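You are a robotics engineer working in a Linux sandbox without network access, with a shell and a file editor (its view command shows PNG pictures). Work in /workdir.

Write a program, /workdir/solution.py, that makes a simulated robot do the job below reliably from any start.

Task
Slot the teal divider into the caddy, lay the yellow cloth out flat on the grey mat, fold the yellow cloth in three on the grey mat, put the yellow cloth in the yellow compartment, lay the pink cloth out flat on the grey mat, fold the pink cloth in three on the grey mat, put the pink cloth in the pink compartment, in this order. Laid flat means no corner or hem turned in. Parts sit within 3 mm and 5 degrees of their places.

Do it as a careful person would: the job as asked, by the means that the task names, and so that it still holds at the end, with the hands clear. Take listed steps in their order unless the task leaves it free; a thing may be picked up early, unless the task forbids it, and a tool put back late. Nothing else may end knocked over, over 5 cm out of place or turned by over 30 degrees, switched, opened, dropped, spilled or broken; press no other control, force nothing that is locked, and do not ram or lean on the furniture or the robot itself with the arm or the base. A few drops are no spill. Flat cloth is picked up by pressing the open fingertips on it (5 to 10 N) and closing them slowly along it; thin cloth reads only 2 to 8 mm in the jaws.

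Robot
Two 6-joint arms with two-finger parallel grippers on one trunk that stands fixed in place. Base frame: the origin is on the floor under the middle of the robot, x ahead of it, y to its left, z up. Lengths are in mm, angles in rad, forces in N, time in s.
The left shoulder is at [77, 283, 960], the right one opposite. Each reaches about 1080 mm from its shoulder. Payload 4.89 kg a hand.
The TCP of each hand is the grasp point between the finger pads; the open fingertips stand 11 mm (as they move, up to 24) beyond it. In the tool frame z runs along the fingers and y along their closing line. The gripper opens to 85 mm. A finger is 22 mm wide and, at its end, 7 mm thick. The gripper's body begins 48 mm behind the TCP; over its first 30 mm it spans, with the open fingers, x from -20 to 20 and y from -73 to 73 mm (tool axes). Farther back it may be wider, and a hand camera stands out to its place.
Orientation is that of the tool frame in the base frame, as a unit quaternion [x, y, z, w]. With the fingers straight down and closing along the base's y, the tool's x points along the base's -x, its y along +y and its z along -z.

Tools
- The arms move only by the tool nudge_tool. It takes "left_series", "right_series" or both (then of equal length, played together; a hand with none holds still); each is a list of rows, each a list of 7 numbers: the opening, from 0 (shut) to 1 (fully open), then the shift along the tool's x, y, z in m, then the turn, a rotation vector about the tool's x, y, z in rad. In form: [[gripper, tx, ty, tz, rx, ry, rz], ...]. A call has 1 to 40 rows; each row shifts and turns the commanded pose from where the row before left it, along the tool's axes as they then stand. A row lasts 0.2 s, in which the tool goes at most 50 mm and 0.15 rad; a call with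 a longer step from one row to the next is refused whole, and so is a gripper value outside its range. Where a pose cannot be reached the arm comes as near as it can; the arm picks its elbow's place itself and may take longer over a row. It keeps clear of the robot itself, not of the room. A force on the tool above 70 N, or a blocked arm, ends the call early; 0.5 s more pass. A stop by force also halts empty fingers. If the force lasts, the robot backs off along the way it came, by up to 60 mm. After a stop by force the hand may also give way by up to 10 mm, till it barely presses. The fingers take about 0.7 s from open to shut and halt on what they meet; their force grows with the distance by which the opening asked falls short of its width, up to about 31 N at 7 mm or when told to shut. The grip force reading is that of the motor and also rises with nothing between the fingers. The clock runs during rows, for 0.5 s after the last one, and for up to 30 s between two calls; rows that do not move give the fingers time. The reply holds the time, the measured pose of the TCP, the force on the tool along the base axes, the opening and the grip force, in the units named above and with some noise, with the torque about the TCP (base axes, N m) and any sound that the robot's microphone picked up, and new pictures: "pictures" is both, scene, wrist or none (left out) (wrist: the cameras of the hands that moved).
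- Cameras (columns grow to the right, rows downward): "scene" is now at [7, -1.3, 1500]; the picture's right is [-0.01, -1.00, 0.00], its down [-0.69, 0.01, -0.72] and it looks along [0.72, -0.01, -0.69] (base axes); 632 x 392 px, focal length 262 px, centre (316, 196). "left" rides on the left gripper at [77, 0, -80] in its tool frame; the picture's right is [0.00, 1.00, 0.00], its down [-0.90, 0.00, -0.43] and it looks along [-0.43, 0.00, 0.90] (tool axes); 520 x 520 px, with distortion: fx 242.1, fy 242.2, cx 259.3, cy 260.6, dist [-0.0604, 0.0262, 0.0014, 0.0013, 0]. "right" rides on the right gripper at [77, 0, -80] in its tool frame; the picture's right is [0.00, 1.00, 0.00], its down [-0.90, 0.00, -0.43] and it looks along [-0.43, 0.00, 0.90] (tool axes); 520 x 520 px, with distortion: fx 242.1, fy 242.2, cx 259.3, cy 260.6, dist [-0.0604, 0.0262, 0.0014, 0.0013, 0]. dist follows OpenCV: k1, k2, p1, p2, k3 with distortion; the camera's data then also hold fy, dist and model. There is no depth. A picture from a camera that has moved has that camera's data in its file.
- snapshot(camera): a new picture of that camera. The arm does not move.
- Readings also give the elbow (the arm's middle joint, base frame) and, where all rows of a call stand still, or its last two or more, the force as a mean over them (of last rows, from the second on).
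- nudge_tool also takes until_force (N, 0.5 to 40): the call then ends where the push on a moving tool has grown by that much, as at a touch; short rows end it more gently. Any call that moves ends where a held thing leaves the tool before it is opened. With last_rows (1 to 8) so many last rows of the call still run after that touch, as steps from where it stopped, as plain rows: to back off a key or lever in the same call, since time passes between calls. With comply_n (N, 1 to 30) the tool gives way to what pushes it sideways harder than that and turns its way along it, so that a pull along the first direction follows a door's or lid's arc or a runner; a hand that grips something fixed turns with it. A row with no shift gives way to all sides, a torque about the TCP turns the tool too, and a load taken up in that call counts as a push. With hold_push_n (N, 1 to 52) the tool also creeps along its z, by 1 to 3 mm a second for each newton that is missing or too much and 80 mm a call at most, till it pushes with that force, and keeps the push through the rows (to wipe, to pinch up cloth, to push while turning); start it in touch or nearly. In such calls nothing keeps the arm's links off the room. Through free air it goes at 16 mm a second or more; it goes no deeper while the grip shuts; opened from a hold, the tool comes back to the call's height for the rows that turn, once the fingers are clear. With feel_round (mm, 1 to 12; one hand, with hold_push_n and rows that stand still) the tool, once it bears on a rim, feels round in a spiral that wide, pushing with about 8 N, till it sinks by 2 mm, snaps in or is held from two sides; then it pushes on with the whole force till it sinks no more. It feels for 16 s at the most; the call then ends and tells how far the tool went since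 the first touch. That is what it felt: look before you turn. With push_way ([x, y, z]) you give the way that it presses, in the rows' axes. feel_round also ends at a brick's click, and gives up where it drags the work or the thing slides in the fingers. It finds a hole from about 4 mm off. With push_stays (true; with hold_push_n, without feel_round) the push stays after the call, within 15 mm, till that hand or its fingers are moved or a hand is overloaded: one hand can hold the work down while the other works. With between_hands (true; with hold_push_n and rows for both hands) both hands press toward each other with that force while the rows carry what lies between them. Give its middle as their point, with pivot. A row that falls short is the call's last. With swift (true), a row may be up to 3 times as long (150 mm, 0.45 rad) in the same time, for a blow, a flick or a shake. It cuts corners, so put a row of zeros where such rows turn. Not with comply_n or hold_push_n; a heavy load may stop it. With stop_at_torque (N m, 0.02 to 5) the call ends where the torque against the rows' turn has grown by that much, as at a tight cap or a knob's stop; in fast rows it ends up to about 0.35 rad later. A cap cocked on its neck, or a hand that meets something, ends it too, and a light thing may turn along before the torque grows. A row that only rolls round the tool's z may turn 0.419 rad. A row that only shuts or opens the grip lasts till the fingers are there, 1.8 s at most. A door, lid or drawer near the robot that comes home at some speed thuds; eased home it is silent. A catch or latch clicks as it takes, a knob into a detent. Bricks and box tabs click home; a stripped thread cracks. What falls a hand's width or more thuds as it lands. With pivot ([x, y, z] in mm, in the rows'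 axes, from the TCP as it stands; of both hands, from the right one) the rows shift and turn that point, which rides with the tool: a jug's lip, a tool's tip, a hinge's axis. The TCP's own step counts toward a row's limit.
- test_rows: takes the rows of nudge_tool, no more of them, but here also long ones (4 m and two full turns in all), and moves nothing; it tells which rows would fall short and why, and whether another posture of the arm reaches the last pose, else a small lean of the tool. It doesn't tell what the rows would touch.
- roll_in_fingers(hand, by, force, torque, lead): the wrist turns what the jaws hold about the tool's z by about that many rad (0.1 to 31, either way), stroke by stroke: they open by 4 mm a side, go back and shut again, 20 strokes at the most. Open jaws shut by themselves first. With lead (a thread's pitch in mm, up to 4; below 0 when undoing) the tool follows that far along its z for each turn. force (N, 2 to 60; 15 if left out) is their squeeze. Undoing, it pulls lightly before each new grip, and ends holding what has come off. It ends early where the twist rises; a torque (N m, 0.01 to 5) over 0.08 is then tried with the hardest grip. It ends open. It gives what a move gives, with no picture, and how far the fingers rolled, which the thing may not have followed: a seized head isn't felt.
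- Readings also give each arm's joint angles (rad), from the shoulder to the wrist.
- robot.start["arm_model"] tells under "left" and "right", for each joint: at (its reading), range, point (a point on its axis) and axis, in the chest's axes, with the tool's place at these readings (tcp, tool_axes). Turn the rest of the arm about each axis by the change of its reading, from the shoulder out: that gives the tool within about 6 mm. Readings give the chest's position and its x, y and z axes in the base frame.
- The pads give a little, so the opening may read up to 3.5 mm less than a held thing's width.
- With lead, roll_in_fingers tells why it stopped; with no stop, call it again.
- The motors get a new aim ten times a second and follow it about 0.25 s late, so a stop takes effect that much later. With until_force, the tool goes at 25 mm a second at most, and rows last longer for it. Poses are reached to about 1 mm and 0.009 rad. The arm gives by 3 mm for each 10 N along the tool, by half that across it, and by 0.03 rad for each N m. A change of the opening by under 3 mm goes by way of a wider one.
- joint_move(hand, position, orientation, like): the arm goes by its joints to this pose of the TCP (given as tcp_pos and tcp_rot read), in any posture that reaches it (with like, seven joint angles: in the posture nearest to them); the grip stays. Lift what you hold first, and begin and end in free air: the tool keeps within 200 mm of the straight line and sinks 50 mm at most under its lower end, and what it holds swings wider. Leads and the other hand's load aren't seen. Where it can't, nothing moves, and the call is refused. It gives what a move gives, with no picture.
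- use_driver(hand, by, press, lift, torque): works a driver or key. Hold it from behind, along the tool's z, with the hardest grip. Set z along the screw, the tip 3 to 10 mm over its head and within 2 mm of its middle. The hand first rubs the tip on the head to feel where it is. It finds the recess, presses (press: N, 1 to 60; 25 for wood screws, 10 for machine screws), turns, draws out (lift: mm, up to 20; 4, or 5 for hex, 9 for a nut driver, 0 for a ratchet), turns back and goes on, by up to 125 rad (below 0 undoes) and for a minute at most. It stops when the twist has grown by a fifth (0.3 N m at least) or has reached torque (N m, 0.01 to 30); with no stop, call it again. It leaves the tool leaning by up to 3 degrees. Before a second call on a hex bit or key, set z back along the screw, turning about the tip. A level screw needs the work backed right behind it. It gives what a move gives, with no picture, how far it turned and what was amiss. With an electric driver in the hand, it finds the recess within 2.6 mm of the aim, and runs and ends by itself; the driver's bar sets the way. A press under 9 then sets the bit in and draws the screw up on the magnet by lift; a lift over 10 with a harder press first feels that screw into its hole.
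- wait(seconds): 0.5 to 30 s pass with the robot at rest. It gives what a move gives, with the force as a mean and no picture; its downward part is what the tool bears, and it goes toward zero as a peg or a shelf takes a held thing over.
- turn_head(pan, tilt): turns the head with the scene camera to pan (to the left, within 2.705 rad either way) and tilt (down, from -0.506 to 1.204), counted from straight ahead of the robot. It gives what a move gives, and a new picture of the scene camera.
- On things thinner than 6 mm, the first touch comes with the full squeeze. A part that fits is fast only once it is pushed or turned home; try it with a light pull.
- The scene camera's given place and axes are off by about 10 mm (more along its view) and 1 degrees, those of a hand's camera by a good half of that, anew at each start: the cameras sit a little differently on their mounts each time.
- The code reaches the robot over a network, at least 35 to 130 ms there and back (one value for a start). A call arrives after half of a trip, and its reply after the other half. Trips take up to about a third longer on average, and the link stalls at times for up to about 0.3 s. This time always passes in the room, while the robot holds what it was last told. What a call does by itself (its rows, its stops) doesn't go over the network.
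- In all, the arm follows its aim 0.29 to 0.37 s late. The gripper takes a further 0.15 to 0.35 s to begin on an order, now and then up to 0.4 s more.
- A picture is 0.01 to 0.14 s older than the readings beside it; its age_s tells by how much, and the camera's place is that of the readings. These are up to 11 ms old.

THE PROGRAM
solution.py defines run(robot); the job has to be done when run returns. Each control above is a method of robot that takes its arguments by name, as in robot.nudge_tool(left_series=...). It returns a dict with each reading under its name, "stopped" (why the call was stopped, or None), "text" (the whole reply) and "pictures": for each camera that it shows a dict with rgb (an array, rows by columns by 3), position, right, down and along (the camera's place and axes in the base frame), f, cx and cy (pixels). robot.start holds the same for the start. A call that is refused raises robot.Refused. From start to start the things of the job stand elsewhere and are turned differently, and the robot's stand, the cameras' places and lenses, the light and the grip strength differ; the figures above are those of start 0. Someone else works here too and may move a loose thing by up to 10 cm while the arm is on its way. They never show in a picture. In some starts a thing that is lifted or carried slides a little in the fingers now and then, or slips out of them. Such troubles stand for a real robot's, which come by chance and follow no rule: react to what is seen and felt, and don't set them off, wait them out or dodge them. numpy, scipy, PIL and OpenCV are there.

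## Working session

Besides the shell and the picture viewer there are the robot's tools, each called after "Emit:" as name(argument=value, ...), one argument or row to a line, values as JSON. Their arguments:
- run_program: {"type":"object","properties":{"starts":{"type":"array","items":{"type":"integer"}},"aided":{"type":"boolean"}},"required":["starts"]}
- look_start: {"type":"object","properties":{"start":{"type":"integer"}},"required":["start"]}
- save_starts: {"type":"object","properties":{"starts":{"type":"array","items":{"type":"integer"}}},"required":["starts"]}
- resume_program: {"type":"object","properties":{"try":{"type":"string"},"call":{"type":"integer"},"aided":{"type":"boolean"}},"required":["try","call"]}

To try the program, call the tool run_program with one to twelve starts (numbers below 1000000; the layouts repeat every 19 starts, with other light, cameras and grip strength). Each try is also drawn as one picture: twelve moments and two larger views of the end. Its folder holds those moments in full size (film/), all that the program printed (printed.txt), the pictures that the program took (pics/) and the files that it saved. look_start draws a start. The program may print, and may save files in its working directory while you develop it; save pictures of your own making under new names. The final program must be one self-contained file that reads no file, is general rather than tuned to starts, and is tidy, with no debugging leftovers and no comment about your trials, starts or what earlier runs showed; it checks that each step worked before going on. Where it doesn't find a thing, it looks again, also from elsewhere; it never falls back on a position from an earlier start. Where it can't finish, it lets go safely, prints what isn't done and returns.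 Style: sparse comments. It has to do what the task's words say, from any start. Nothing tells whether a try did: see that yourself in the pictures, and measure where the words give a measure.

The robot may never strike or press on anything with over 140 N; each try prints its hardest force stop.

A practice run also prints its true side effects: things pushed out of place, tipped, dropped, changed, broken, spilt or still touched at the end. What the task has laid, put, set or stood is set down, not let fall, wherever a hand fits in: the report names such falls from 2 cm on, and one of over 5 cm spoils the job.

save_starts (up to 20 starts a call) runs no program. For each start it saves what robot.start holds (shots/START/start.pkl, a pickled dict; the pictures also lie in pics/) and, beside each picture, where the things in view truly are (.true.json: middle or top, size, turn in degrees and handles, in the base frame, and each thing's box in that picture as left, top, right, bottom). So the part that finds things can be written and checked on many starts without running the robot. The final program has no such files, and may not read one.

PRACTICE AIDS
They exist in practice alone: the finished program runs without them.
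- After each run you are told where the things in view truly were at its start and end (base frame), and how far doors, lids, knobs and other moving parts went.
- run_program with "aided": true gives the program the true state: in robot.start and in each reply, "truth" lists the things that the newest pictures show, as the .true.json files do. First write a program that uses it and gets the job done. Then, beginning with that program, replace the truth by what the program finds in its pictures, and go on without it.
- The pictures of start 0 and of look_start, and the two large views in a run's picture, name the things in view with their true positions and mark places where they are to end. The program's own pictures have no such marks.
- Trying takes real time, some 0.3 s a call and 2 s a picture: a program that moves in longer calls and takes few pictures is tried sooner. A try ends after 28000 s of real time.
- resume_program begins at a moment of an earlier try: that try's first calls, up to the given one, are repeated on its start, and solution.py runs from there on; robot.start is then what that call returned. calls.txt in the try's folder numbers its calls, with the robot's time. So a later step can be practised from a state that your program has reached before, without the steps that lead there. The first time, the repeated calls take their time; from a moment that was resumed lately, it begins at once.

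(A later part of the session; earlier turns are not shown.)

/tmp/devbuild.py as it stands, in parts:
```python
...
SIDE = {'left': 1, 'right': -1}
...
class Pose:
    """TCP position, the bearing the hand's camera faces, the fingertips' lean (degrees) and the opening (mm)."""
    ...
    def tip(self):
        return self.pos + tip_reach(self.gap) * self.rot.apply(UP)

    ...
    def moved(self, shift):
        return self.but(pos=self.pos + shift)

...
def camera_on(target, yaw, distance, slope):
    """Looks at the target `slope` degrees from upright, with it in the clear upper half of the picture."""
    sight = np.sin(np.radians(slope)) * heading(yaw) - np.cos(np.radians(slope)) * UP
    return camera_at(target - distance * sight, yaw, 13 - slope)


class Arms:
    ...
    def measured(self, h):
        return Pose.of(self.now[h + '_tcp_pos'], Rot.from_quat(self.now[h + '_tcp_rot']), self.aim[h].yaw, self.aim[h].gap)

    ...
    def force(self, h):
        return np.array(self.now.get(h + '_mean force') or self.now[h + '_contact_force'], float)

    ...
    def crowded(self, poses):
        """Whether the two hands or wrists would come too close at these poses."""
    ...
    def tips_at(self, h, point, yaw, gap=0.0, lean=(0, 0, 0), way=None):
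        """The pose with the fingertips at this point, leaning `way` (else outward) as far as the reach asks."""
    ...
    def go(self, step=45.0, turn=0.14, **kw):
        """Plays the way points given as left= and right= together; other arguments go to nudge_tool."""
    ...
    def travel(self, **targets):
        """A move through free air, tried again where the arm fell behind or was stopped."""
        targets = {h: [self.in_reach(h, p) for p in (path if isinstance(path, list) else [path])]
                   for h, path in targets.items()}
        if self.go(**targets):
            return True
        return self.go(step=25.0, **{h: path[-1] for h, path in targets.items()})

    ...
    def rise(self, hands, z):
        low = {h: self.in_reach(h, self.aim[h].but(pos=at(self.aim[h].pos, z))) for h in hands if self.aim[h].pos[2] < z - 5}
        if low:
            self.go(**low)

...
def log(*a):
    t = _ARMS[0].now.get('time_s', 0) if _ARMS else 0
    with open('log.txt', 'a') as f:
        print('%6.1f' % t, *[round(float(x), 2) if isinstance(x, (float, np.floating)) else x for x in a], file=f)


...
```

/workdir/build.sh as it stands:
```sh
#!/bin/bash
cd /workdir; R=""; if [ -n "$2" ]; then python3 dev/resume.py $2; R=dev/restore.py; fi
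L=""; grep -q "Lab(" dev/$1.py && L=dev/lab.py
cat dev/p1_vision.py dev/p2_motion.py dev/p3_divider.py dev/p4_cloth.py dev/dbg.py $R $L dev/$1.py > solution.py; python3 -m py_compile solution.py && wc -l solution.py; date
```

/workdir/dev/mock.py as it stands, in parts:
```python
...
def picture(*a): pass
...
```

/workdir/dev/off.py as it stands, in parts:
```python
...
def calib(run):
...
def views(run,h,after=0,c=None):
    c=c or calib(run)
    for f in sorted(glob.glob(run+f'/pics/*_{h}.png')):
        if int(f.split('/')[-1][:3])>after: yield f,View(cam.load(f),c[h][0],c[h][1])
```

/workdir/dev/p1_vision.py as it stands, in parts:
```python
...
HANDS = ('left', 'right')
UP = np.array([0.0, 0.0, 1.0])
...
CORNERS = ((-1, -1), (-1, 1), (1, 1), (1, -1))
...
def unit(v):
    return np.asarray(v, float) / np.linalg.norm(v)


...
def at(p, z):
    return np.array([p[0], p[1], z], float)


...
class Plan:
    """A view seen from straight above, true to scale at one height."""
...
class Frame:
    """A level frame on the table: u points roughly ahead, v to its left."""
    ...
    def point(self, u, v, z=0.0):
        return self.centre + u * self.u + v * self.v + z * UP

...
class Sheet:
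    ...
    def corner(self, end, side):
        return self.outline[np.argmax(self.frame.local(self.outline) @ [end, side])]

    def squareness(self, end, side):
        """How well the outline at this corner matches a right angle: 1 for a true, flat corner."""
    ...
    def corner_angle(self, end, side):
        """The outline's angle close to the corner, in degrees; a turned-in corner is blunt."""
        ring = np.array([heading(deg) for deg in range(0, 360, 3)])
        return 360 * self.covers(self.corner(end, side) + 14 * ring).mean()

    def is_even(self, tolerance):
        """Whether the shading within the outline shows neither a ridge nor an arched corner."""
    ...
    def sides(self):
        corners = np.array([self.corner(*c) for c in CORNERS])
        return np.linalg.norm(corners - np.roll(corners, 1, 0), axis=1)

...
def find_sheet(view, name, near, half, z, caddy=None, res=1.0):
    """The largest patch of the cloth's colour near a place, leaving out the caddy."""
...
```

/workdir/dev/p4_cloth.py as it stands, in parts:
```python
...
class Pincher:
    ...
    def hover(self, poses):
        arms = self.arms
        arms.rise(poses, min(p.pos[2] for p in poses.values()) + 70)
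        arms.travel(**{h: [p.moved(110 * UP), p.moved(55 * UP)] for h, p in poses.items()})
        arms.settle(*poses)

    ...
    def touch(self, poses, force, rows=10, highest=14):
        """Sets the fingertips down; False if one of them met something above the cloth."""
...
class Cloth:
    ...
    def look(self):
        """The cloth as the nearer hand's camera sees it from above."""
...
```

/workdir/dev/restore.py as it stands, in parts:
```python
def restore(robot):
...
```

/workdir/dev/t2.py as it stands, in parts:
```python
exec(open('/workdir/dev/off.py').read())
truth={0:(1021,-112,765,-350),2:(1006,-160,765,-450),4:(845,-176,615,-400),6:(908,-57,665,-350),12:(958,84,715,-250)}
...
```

```bash
cd /workdir && cat > dev/t_corner.py <<'EOF'
import sys,glob,json
exec(open('/workdir/dev/off.py').read())
run='/workdir/runs/049_start602696'; c=calib(run); m=c['right'][2]; caddy=Frame(m.point(5,-325,3),0)
tiles=[]
for f,v in views(run,'right',110,c):
    n=int(f.split('/')[-1][:3])
    if not 335<v.pos[2]-m.z<420: continue
    sh=find_sheet(v,'yellow',m.centre,260,m.z+1,caddy)
    ang=[sh.corner_angle(*k) for k in CORNERS]; k=CORNERS[int(np.argmax(ang))]
    print(n,round(np.sqrt(sh.area),1),sh.sides().round(),np.round(ang),np.round([sh.squareness(*k) for k in CORNERS],2),sh.is_even(1))
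    p=Plan(v,sh.corner(*k)-15*k[0]*sh.frame.u-15*k[1]*sh.frame.v,48,m.z+1,0.4)
    im=np.ascontiguousarray(np.clip(p.rgb*235,0,255).astype(np.uint8).transpose(1,0,2)[::-1,::-1,::-1])[:240,:240]
    im=np.ascontiguousarray(im); cv2.putText(im,f'#{n}',(4,16),0,0.6,(0,0,255),2); tiles.append(im)
tiles=tiles[:32]
cv2.imwrite('/workdir/v/corner.png',np.vstack([np.hstack(tiles[i:i+8]) for i in range(0,len(tiles),8)]))
EOF
python3 dev/t_corner.py
```

```text
120 238.5 [235. 257. 215. 229.] [98. 90. 69. 96.] [0.96 0.95 0.86 0.86] False
122 238.6 [236. 258. 213. 229.] [98. 90. 69. 99.] [0.97 0.96 0.86 0.86] False
146 244.6 [250. 261. 218. 252.] [102.  78.  83. 107.] [0.96 0.92 0.93 0.95] False
168 149.1 [238.  48. 184. 152.] [104. 150. 120.  96.] [0.93 0.73 0.88 0.91] False
191 231.9 [243. 208. 246. 212.] [110.  94. 111. 117.] [0.88 0.96 0.9  0.92] False
212 247.8 [237. 254. 229. 257.] [107.  94. 118.  90.] [0.94 0.97 0.79 0.9 ] False
223 250.5 [250. 253. 236. 245.] [102.  94. 148.  90.] [0.97 0.96 0.75 0.89] False
232 252.9 [253. 259. 230. 250.] [ 98.  90. 155.  90.] [0.94 0.98 0.74 0.91] False
241 253.9 [251. 258. 242. 248.] [ 99.  94. 137.  90.] [0.95 0.97 0.75 0.9 ] False
250 254.6 [253. 258. 241. 248.] [ 98.  98. 135.  95.] [0.95 0.97 0.75 0.9 ] False
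270 242.9 [244. 237. 224. 249.] [ 98. 132.  75. 111.] [0.96 0.76 0.83 0.94] False
279 253.8 [255. 233. 252. 249.] [ 90. 130. 102. 107.] [0.98 0.77 0.96 0.94] False
288 254.7 [258. 232. 258. 253.] [ 90. 129.  95. 102.] [0.97 0.78 0.93 0.96] False
298 254.2 [257. 240. 256. 251.] [ 94. 107.  90.  98.] [0.97 0.85 0.93 0.96] False
309 255.1 [257. 240. 259. 254.] [ 94. 102.  94.  98.] [0.98 0.86 0.93 0.95] False
319 253.3 [257. 242. 251. 253.] [ 94. 102.  98. 102.] [0.97 0.92 0.94 0.96] False
339 246.0 [219. 258. 254. 253.] [111.  85.  98.  94.] [0.88 0.91 0.96 0.9 ] False
360 251.8 [251. 234. 257. 254.] [ 98. 106.  90. 111.] [0.98 0.88 0.91 0.95] False
369 248.6 [254. 239. 248. 249.] [ 95.  98.  95. 106.] [0.97 0.96 0.92 0.95] False
379 252.5 [258. 238. 255. 254.] [ 90. 106.  90. 102.] [0.96 0.89 0.89 0.95] False
387 248.7 [255. 242. 245. 254.] [90. 79. 90. 98.] [0.96 0.94 0.91 0.96] False
396 251.3 [253. 240. 254. 252.] [ 95.  94.  98. 107.] [0.97 0.93 0.92 0.94] False
405 250.5 [255. 242. 249. 253.] [ 85.  94.  94. 102.] [0.96 0.95 0.92 0.96] False
425 252.0 [238. 256. 250. 256.] [107.  86. 102.  98.] [0.9  0.9  0.96 0.96] False
433 253.2 [242. 261. 250. 255.] [104.  83. 102.  98.] [0.9  0.88 0.96 0.97] False
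443 253.7 [243. 258. 254. 258.] [102.  90. 107. 102.] [0.92 0.89 0.95 0.96] False
451 254.4 [243. 260. 253. 258.] [110.  86. 102.  98.] [0.89 0.89 0.96 0.98] False
461 253.2 [243. 257. 252. 256.] [106.  86. 102.  98.] [0.9  0.89 0.95 0.97] False
469 254.5 [244. 259. 253. 256.] [113.  81. 102. 102.] [0.88 0.89 0.96 0.97] False
494 242.0 [237. 249. 232. 258.] [124.  74. 102. 102.] [0.84 0.8  0.97 0.96] False
504 250.8 [238. 254. 250. 256.] [131.  82.  99. 102.] [0.8  0.86 0.96 0.96] False
513 253.1 [240. 259. 252. 256.] [124.  78. 105. 102.] [0.85 0.87 0.96 0.97] False
522 252.3 [241. 255. 252. 256.] [128.  81.  94. 102.] [0.84 0.88 0.96 0.95] False
530 253.6 [241. 259. 254. 257.] [127.  78.  98.  98.] [0.85 0.85 0.94 0.97] False
551 249.3 [225. 258. 251. 257.] [115.  82. 102. 106.] [0.88 0.87 0.96 0.93] False
560 253.3 [241. 258. 254. 254.] [123.  82. 107. 102.] [0.85 0.87 0.96 0.94] False
569 251.9 [236. 257. 253. 258.] [119.  82. 102. 111.] [0.86 0.87 0.96 0.94] False
577 253.4 [242. 258. 253. 255.] [118.  82.  98. 106.] [0.85 0.87 0.95 0.95] False
586 252.4 [238. 258. 254. 256.] [119.  79. 102. 102.] [0.86 0.86 0.95 0.94] False
594 253.5 [242. 258. 252. 256.] [119.  82. 103. 102.] [0.85 0.87 0.96 0.95] False
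613 252.1 [243. 256. 250. 257.] [119.  82. 102. 102.] [0.87 0.88 0.95 0.95] False
622 253.8 [240. 255. 254. 257.] [123.  82.  99. 107.] [0.84 0.89 0.95 0.94] False
630 255.1 [243. 260. 254. 255.] [119.  82. 102. 102.] [0.85 0.88 0.95 0.95] False
639 254.3 [240. 259. 253. 257.] [119.  86. 102. 102.] [0.87 0.9  0.96 0.96] False
```

View /workdir/v/corner.png

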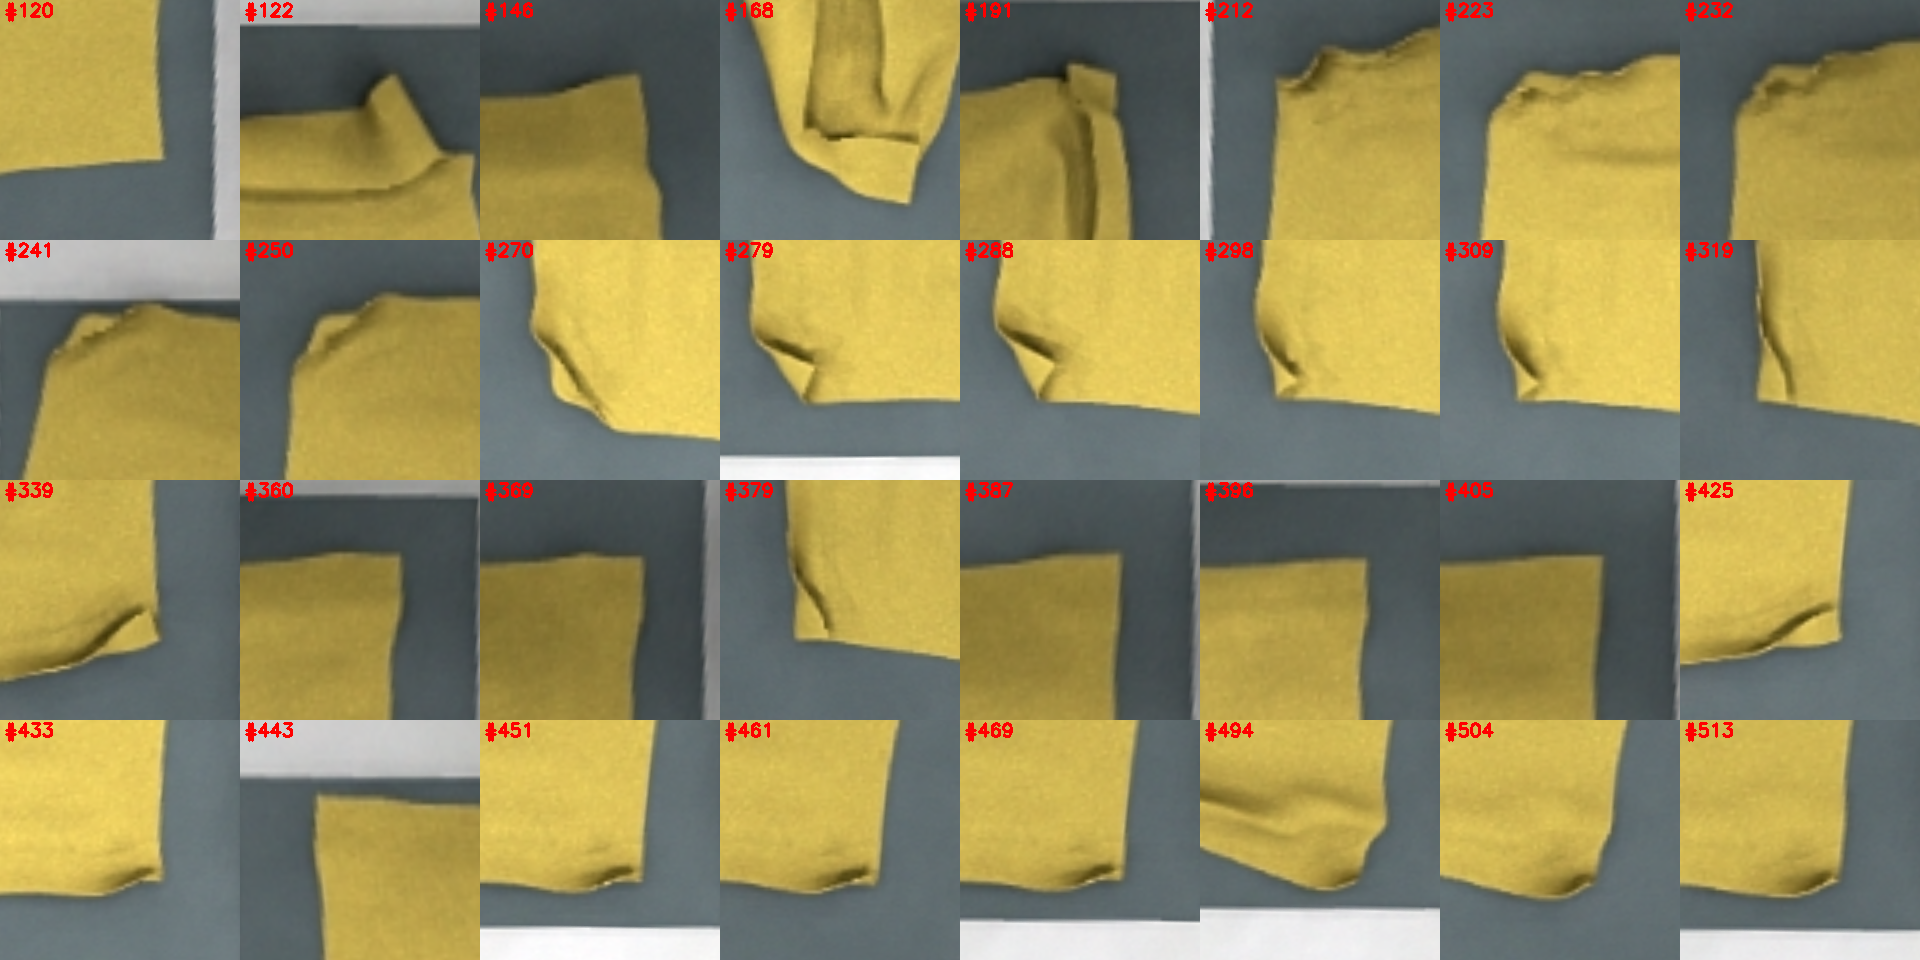

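```bash
cd /workdir && cat dev/p2_motion.py && cat dev/dbg.py && cat dev/resume.py
```

```text
# ---------------------------------------------------------------- motion

CAMERA = np.array([77.0, 0.0, -80.0])
SIDE = {'left': 1, 'right': -1}
OTHER = {'left': 'right', 'right': 'left'}


class Pose:
    """TCP position, the bearing the hand's camera faces, the fingertips' lean (degrees) and the opening (mm)."""

    def __init__(self, pos, yaw=0.0, lean=(0, 0, 0), gap=85.0):
        self.pos, self.yaw, self.lean, self.gap = np.array(pos, float), float(yaw), np.array(lean, float), float(gap)

    @property
    def rot(self):
        tip = Rot.from_rotvec(np.radians([self.lean[1], -self.lean[0], 0]))
        return tip * Rot.from_euler('z', self.yaw, degrees=True) * Rot.from_quat([0, 1, 0, 0])

    @staticmethod
    def of(pos, rot, near_yaw, gap):
        z = rot.apply(UP)
        lean = at(z, 0) / max(np.hypot(z[0], z[1]), 1e-9) * np.degrees(np.arccos(np.clip(-z[2], -1, 1)))
        level = Rot.from_rotvec(np.radians([lean[1], -lean[0], 0])).inv() * rot
        return Pose(pos, near_yaw + wrap(bearing(level.apply([-1, 0, 0])) - near_yaw), lean, gap)

    @property
    def tip(self):
        return self.pos + tip_reach(self.gap) * self.rot.apply(UP)

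    def but(self, **changes):
        return Pose(**{**vars(self), **changes})

    def moved(self, shift):
        return self.but(pos=self.pos + shift)

    def opened(self, gap):
        """Another opening, with the fingertips staying at their depth."""
        return self.but(gap=gap).moved((tip_reach(self.gap) - tip_reach(gap)) * self.rot.apply(UP))

    def toward(self, other, t):
        return Pose(**{k: v + (vars(other)[k] - v) * t for k, v in vars(self).items()})


def tip_reach(gap):
    """How far the fingertips stand beyond the TCP at this opening."""
    return float(np.interp(gap, [0, 20, 40, 60, 85], [24.0, 24.0, 22.5, 18.5, 11.0]))


def gripping(pose, gaps):
    """Way points that change the opening row by row; the slight shift keeps each row at its usual length."""
    return [pose.but(gap=gap).moved(0.01 * k * UP) for k, gap in enumerate(gaps)]


def camera_at(place, yaw, tilt=0.0):
    pose = Pose(place, yaw, -tilt * heading(yaw))
    return pose.moved(-pose.rot.apply(CAMERA))


def camera_on(target, yaw, distance, slope):
    """Looks at the target `slope` degrees from upright, with it in the clear upper half of the picture."""
    sight = np.sin(np.radians(slope)) * heading(yaw) - np.cos(np.radians(slope)) * UP
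    return camera_at(target - distance * sight, yaw, 13 - slope)


class Arms:
    def __init__(self, robot):
        self.robot, self.now = robot, dict(robot.start)
        self.aim = {h: Pose((0, 0, 0), gap=85 if self.width(h) > 80 else max(self.width(h) - 8, 0)) for h in HANDS}
        self.aim = {h: self.measured(h) for h in HANDS}
        self.holding = {h: None for h in HANDS}  # the least width at which a hand still holds its load
        self.mount = {c: np.zeros(6) for c in (*HANDS, 'scene')}
        self.white = {c: np.ones(3) for c in (*HANDS, 'scene')}
        chest = np.array(robot.start['chest position'])
        self.shoulder = {h: chest + robot.start['arm_model'][h]['point'][0] for h in HANDS}

    def measured(self, h):
        return Pose.of(self.now[h + '_tcp_pos'], Rot.from_quat(self.now[h + '_tcp_rot']), self.aim[h].yaw, self.aim[h].gap)

    def width(self, h):
        return self.now[h + '_grip_width']

    def force(self, h):
        return np.array(self.now.get(h + '_mean force') or self.now[h + '_contact_force'], float)

    def look(self, camera):
        pic = self.robot.snapshot(camera=camera)['pictures'][camera]
        return View(pic, self.mount[camera], self.white[camera])

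    def wrist(self, h, pose):
        """The places of the last two wrist joints, and the level direction of the arm's plane."""
        z = pose.rot.apply(UP)
        last = pose.pos - 242 * z
        out = last - self.shoulder[h]
        ahead = heading(bearing(out) + SIDE[h] * np.degrees(np.arcsin(min(134 / np.hypot(*out[:2]), 1))))
        return last, last - 100 * unit(np.cross(z, left_of(ahead))), ahead

    def spare_reach(self, h, pose):
        """How much of the upper and lower arm's length is left at this pose."""
        _, joint, ahead = self.wrist(h, pose)
        out = joint - self.shoulder[h]
        return 812 - np.hypot(out @ ahead, out[2])

    def crowded(self, poses):
        """Whether the two hands or wrists would come too close at these poses."""
        links = []
        for h in HANDS:
            last, joint, _ = self.wrist(h, poses[h])
            links.append(np.r_[np.linspace(poses[h].pos, last, 10)[3:], np.linspace(last, joint, 5)])
        log('  apart', np.linalg.norm(links[0][:, None] - links[1], axis=-1).min())
        return np.linalg.norm(links[0][:, None] - links[1], axis=-1).min() < 114

    def outward(self, h, pos):
        return unit(at(pos - self.shoulder[h], 0))

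    def in_reach(self, h, pose, spare=8.0):
        """The pose, leaning outward as far as it takes to reach it."""
        for extra in range(0, 62, 2):
            leaning = pose.but(lean=pose.lean + extra * self.outward(h, pose.pos))
            if self.spare_reach(h, leaning) >= spare:
                break
        return leaning

    def tips_at(self, h, point, yaw, gap=0.0, lean=(0, 0, 0), way=None):
        """The pose with the fingertips at this point, leaning `way` (else outward) as far as the reach asks."""
        way = self.outward(h, point) if way is None else way
        for extra in range(0, 62, 2):
            pose = Pose(point, yaw, lean + extra * way, gap)
            pose = pose.moved(point - pose.tip)
            if self.spare_reach(h, pose) >= 8 or np.linalg.norm(pose.lean) > 60:  # the wrist has to clear the table
                break
        return pose

    def go(self, step=45.0, turn=0.14, **kw):
        """Plays the way points given as left= and right= together; other arguments go to nudge_tool."""
        paths = {h: kw.pop(h) for h in HANDS if h in kw}
        paths = {h: p if isinstance(p, list) else [p] for h, p in paths.items()}
        track = {h: [self.aim[h]] for h in paths}
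        for i in range(max(map(len, paths.values()))):
            legs = {h: (track[h][-1], p[min(i, len(p) - 1)]) for h, p in paths.items()}
            n = max(max(np.linalg.norm(b.pos - a.pos) / step,
                        np.radians(np.hypot(b.yaw - a.yaw, np.linalg.norm(b.lean - a.lean))) / turn)
                    for a, b in legs.values())
            n = max(int(np.ceil(n - 1e-6)), 1)
            for h, (a, b) in legs.items():
                track[h] += [a.toward(b, (k + 1) / n).but(gap=b.gap) for k in range(n)]
        for first in range(0, len(track[h]) - 1, 40):
            if not self.play({h: t[first:first + 41] for h, t in track.items()}, kw):
                return False
        return True

    def play(self, track, options):
        series = {}
        track = {h: [p.but(gap=0) for p in poses] if self.holding[h] is not None else poses for h, poses in track.items()}
        for h, poses in track.items():
            rots = [p.rot for p in poses]
            series[h + '_series'] = [
                [float(np.clip(b.gap / 85, 0, 1)), *(ra.inv().apply(b.pos - a.pos) / 1000).tolist(),
                 *(ra.inv() * rb).as_rotvec().tolist()]
                for a, b, ra, rb in zip(poses, poses[1:], rots, rots[1:])]
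        self.now = self.robot.nudge_tool(**series, **options)
        arrived = not self.now['stopped']
        for h, poses in track.items():
            pos = np.array(self.now[h + '_tcp_pos'])
            aim = poses[-1]
            if self.now['stopped']:
                fine = [a.toward(b, t / 10).but(gap=b.gap) for a, b in zip(poses, poses[1:]) for t in range(11)]
                aim = min(fine[::-1], key=lambda p: np.linalg.norm(p.pos - pos))
            if 'hold_push_n' in options:
                z = aim.rot.apply(UP)
                aim = aim.moved(z * ((pos - aim.pos) @ z + 0.3 * max(-self.force(h) @ z, 0)))
            self.aim[h] = aim
            real = self.measured(h)
            if (np.linalg.norm(real.pos - aim.pos) > 5 + 0.3 * np.linalg.norm(self.force(h))
                    or (real.rot.inv() * aim.rot).magnitude() > 0.06):
                self.aim[h], arrived = real, False
        if self.now['stopped']:
            log('   stopped:', self.now['stopped'])
        lost = [h for h in track if self.holding[h] is not None and self.width(h) < self.holding[h]]
        if lost:
            log('   LOST', lost, [self.width(h) for h in lost])
            for h in lost:
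                self.holding[h] = None
            raise Slipped
        return arrived

    def travel(self, **targets):
        """A move through free air, tried again where the arm fell behind or was stopped."""
        targets = {h: [self.in_reach(h, p) for p in (path if isinstance(path, list) else [path])]
                   for h, path in targets.items()}
        if self.go(**targets):
            return True
        return self.go(step=25.0, **{h: path[-1] for h, path in targets.items()})

    def settle(self, *hands):
        """Waits in free air and takes the hands' real places as their aims."""
        self.go(**{h: [self.aim[h]] * 2 for h in hands})
        for h in hands:
            self.aim[h] = self.aim[h].but(pos=self.measured(h).pos)

    def set_down(self, poses):
        """Lowers the hands toward these poses till their load touches, then lets go."""
        self.go(**poses, step=10, until_force=3)
        self.holding = {h: None for h in HANDS}
        self.go(**{h: [self.aim[h].but(gap=self.width(h) + 22)] * 4 for h in poses})
        self.go(**{h: self.aim[h].moved(100 * UP) for h in poses}, step=20)

    def parking(self, h):
        return Pose((480, 440 * SIDE[h], 1050))

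    def rise(self, hands, z):
        low = {h: self.in_reach(h, self.aim[h].but(pos=at(self.aim[h].pos, z))) for h in hands if self.aim[h].pos[2] < z - 5}
        if low:
            self.go(**low)

    def park(self, *hands):
        hands = [h for h in hands if np.linalg.norm(self.aim[h].pos - self.parking(h).pos) > 20]
        if hands:
            self.rise(hands, TABLE_GUESS + 120)
            self.travel(**{h: self.parking(h) for h in hands})

np.set_printoptions(precision=2, suppress=True, linewidth=220)
_LOG = []
_ARMS = []


def log(*a):
    t = _ARMS[0].now.get('time_s', 0) if _ARMS else 0
    with open('log.txt', 'a') as f:
        print('%6.1f' % t, *[round(float(x), 2) if isinstance(x, (float, np.floating)) else x for x in a], file=f)


def truth(arms, name):
    t = [t for t in arms.robot.snapshot(camera='scene').get('truth', []) if name + ' cloth' == t['name']]
    if t:
        c = np.array(t[0].get('corners', np.zeros((4, 3))))
        log('truth', t[0]['centre'], c.astype(int).tolist(), 'top', t[0].get('top_z'), 'sides', np.linalg.norm(c - np.roll(c, 1, 0), axis=1).round())


def oblique(arms, mat, yaw=90):
    arms.rise(HANDS, mat.z + 110)
    arms.travel(left=Pose(mat.point(0, 330, 260)), right=camera_on(mat.point(0, 0, 0), yaw, 330, 58))
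    arms.look('right')

_LAYOUTS = [(760,-25,792,311),(660,-75,685,230),(760,-125,798,194),(710,25,797,307),(610,-75,644,258),(660,25,696,342),(660,-25,748,296),(710,-25,827,280),(610,-75,726,243),(710,-25,750,277),(660,25,762,319),(660,25,703,317),(710,75,774,375),(660,-25,734,298),(710,-75,722,210),(660,75,688,382),(610,-75,704,250),(760,25,791,314),(660,-75,779,207)]


def layout(robot):
    t = {t['name']: t.get('top') or t.get('centre') for t in robot.start['truth']}
    c = (np.array(t['yellow cloth'][:2]) + t['pink cloth'][:2]) / 2
    return int(np.argmin(np.linalg.norm(np.array(_LAYOUTS) - (t['grey mat'][:2] + list(c)), axis=1)))


def thing(reply, name):
    return [t for t in reply['truth'] if t['name'] == name][0]


_N = [0]


def picture(plan, tag):
    _N[0] += 1
    cv2.imwrite('top%02d_%s.png' % (_N[0], tag), np.clip(plan.rgb * 215, 0, 255).astype(np.uint8).transpose(1, 0, 2)[::-1, ::-1, ::-1])


def show(cloth, sheet):
    picture(sheet.plan, cloth.name)
    k = [(e, s) for e in (-1, 1) for s in (-1, 1)]
    log('SHEET', _N[0], cloth.mat.local(sheet.frame.centre).round(), round(sheet.frame.yaw), 'size', sheet.size.round(), 'side', round(np.sqrt(sheet.area)),
        'ang', [round(sheet.corner_angle(*c)) for c in CORNERS], 'sides', sheet.sides().round(),
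        'top', [(t.get('top_z', 0) - 743, [round(np.linalg.norm(np.array(t['corners'])[:, :2] - sheet.corner(*c)[:2], axis=1).min()) for c in CORNERS])
                for t in getattr(cloth.arms, 'truth', []) if t['name'] == cloth.name + ' cloth' and len(t.get('corners', [])) == 4])


def _look(self, camera):
    reply = self.robot.snapshot(camera=camera)
    self.truth = reply.get('truth') or []
    return View(reply['pictures'][camera], self.mount[camera], self.white[camera])


Arms.look = _look


def in_caddy(cloth):
    arms, goal = cloth.arms, cloth.compartment()
    arms.rise(HANDS, goal.z + 110)
    arms.travel(left=arms.parking('left'))
    arms.travel(right=camera_on(goal.centre, 0, 330, 5))
    picture(Plan(arms.look('right'), goal.centre, 260, goal.z + 5), 'caddy')
    log('CADDY', [(Frame(goal.centre, goal.yaw - 90).local(t['corners']).round().astype(int).tolist(), t['top_z'] - 743) for t in arms.truth if t['name'] == cloth.name + ' cloth'])


def curtain(view, a, b):
    _N[0] += 1
    u, z = np.meshgrid(np.arange(-260, 260.), np.arange(-260, 260.))
    rgb = view.sample((a + b) / 2 + u[..., None] * unit(b - a) - (z[..., None] + 80) * UP)
    cv2.imwrite('top%02d_curtain.png' % _N[0], np.clip(rgb * 215, 0, 255).astype(np.uint8)[..., ::-1])


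def state(div):
    arms = div.arms
    aim, tool = arms.aim['right'], arms.measured('right')
    t = {t['name']: t for t in arms.robot.snapshot(camera='left').get('truth') or []}
    out = []
    for k, v in t.items():
        if 'divider' in k or 'caddy' in k:
            out.append((k[:12], div.table.caddy.local(v.get('centre') or v.get('top')).round(1).tolist(), round((v.get('centre') or v.get('top'))[2], 1), v.get('yaw')))
    log('    lag', aim.pos - tool.pos, (aim.rot * tool.rot.inv()).as_rotvec() * 150, out)
import sys,re
sys.argv=sys.argv
exec(open('/workdir/dev/off.py').read())
run='runs/'+sys.argv[1]; c=calib(run)
s='''

def restore(robot):
    arms = Arms(robot); _ARMS.append(arms)
    table = Table.__new__(Table); table.arms = arms; table.mats = {}
'''
for h in HANDS:
    m,w,mat=c[h]
    s+=f"    arms.mount['{h}'] = np.array({[round(float(x),5) for x in m]}); arms.white['{h}'] = np.array({[round(float(x),1) for x in w]}); table.mats['{h}'] = Frame({[round(float(x),2) for x in mat.centre]}, {mat.yaw})\n"
    s+=f"    log('calib', '{h}', np.degrees(arms.mount['{h}'][:3]), arms.mount['{h}'][3:], table.mats['{h}'].centre, table.mats['{h}'].yaw, 'W', arms.white['{h}'])\n"
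s+='''    table.mat = table.mats['right']; table.caddy = Frame(table.mat.point(5, -325, 3), 0); table.yellow_side = 1
    return arms, table
'''
open('dev/restore.py','w').write(s)
```

```bash
cd /workdir && python3 dev/verify.py 049 390821 411302 899340 856043 673875 872298 98515 181522 761690 139503 360612
```

```text
98515: yellow ..ooF flat 251 folded 85 | pink .ooF...ooF flat 251 folded 85 |
139503: yellow .oooooooF flat 253 folded 85 | pink .ooooF flat 254 folded 86 |
181522: yellow .oooF flat 250 folded 87 | pink .ooF flat 251 folded 84 |
360612: yellow .oooooooF flat 254 folded 88 | pink .ooF flat 258 folded 88 |
390821: yellow ..o.ooF flat 251 folded 84 | pink oooF flat 253 folded 85 |
411302: yellow ooooF flat 265 folded 86 | pink ooooF flat 263 folded 90 |
673875: yellow ooooF flat 256 folded 89 | pink oooF flat 256 folded 88 |
761690: yellow ..ooF flat 250 folded 87 | pink oF flat 249 folded 85 |
856043: yellow ....F.....ooF flat 248 folded 86 | pink .ooF flat 250 folded 85 |
872298: yellow ooF flat 254 folded 90 | pink oooF flat 255 folded 87 |
899340: yellow ooooF flat 261 folded 90 | pink oooF flat 262 folded 88 |
```

```bash
cd /workdir && cp dev/p4_cloth.py dev/p4_049.py && cat > dev/e30.py <<'EOF'


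def closeup(cloth, point):
    arms, mat = cloth.arms, cloth.mat
    arms.rise(HANDS, mat.z + 110)
    arms.travel(left=Pose(mat.point(0, 430, 260), arms.aim['left'].yaw))
    for yaw, slope in ((0, 10), (60, 45), (-20, 45)):
        arms.travel(right=camera_on(point, yaw, 190, slope))
        picture(Plan(arms.look('right'), point, 70, mat.z + 1, 0.35), 'close')


def worst(sheet):
    return min(CORNERS, key=lambda c: np.linalg.norm(sheet.corner(*c) - sheet.middle))


def wipe(self, sheet, end, side, force=3):
    arms, fingers, frame = self.arms, self.fingers, sheet.frame
    h = 'left' if side > 0 else 'right'
    corner, way = at(sheet.corner(end, side), self.mat.z + 2), unit(end * frame.u + side * frame.v)
    poses = {k: arms.tips_at(k, corner - (45 if k == h else 280) * way, frame.yaw - 90 * SIDE[k]) for k in HANDS}
    log('crowded', arms.crowded(poses))
    fingers.hover(poses)
    if fingers.touch(poses, force, 8):
        for k in range(3):
            arms.go(**{k: arms.aim[k].moved(26 * way * (k == h)) for k in HANDS}, step=5, hold_push_n=force)
            log('  wiping', arms.force(h), arms.measured(h).tip[2] - self.mat.z)
    arms.go(**{k: arms.aim[k].moved(70 * UP) for k in HANDS}, step=25)


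def run(robot):
    arms, table = restore(robot)
    cloth = Cloth(table, 'yellow'); cloth.place = table.mat.centre
    sheet = cloth.look()
    c = (1, 1)
    closeup(cloth, sheet.corner(*c))
    for f in (3, 3, 6):
        wipe(cloth, sheet, *c, f)
        sheet = cloth.look()
        closeup(cloth, sheet.corner(*c))
EOF
./build.sh e30 049_start602696
```

```text
1818 solution.py
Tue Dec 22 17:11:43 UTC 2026
```

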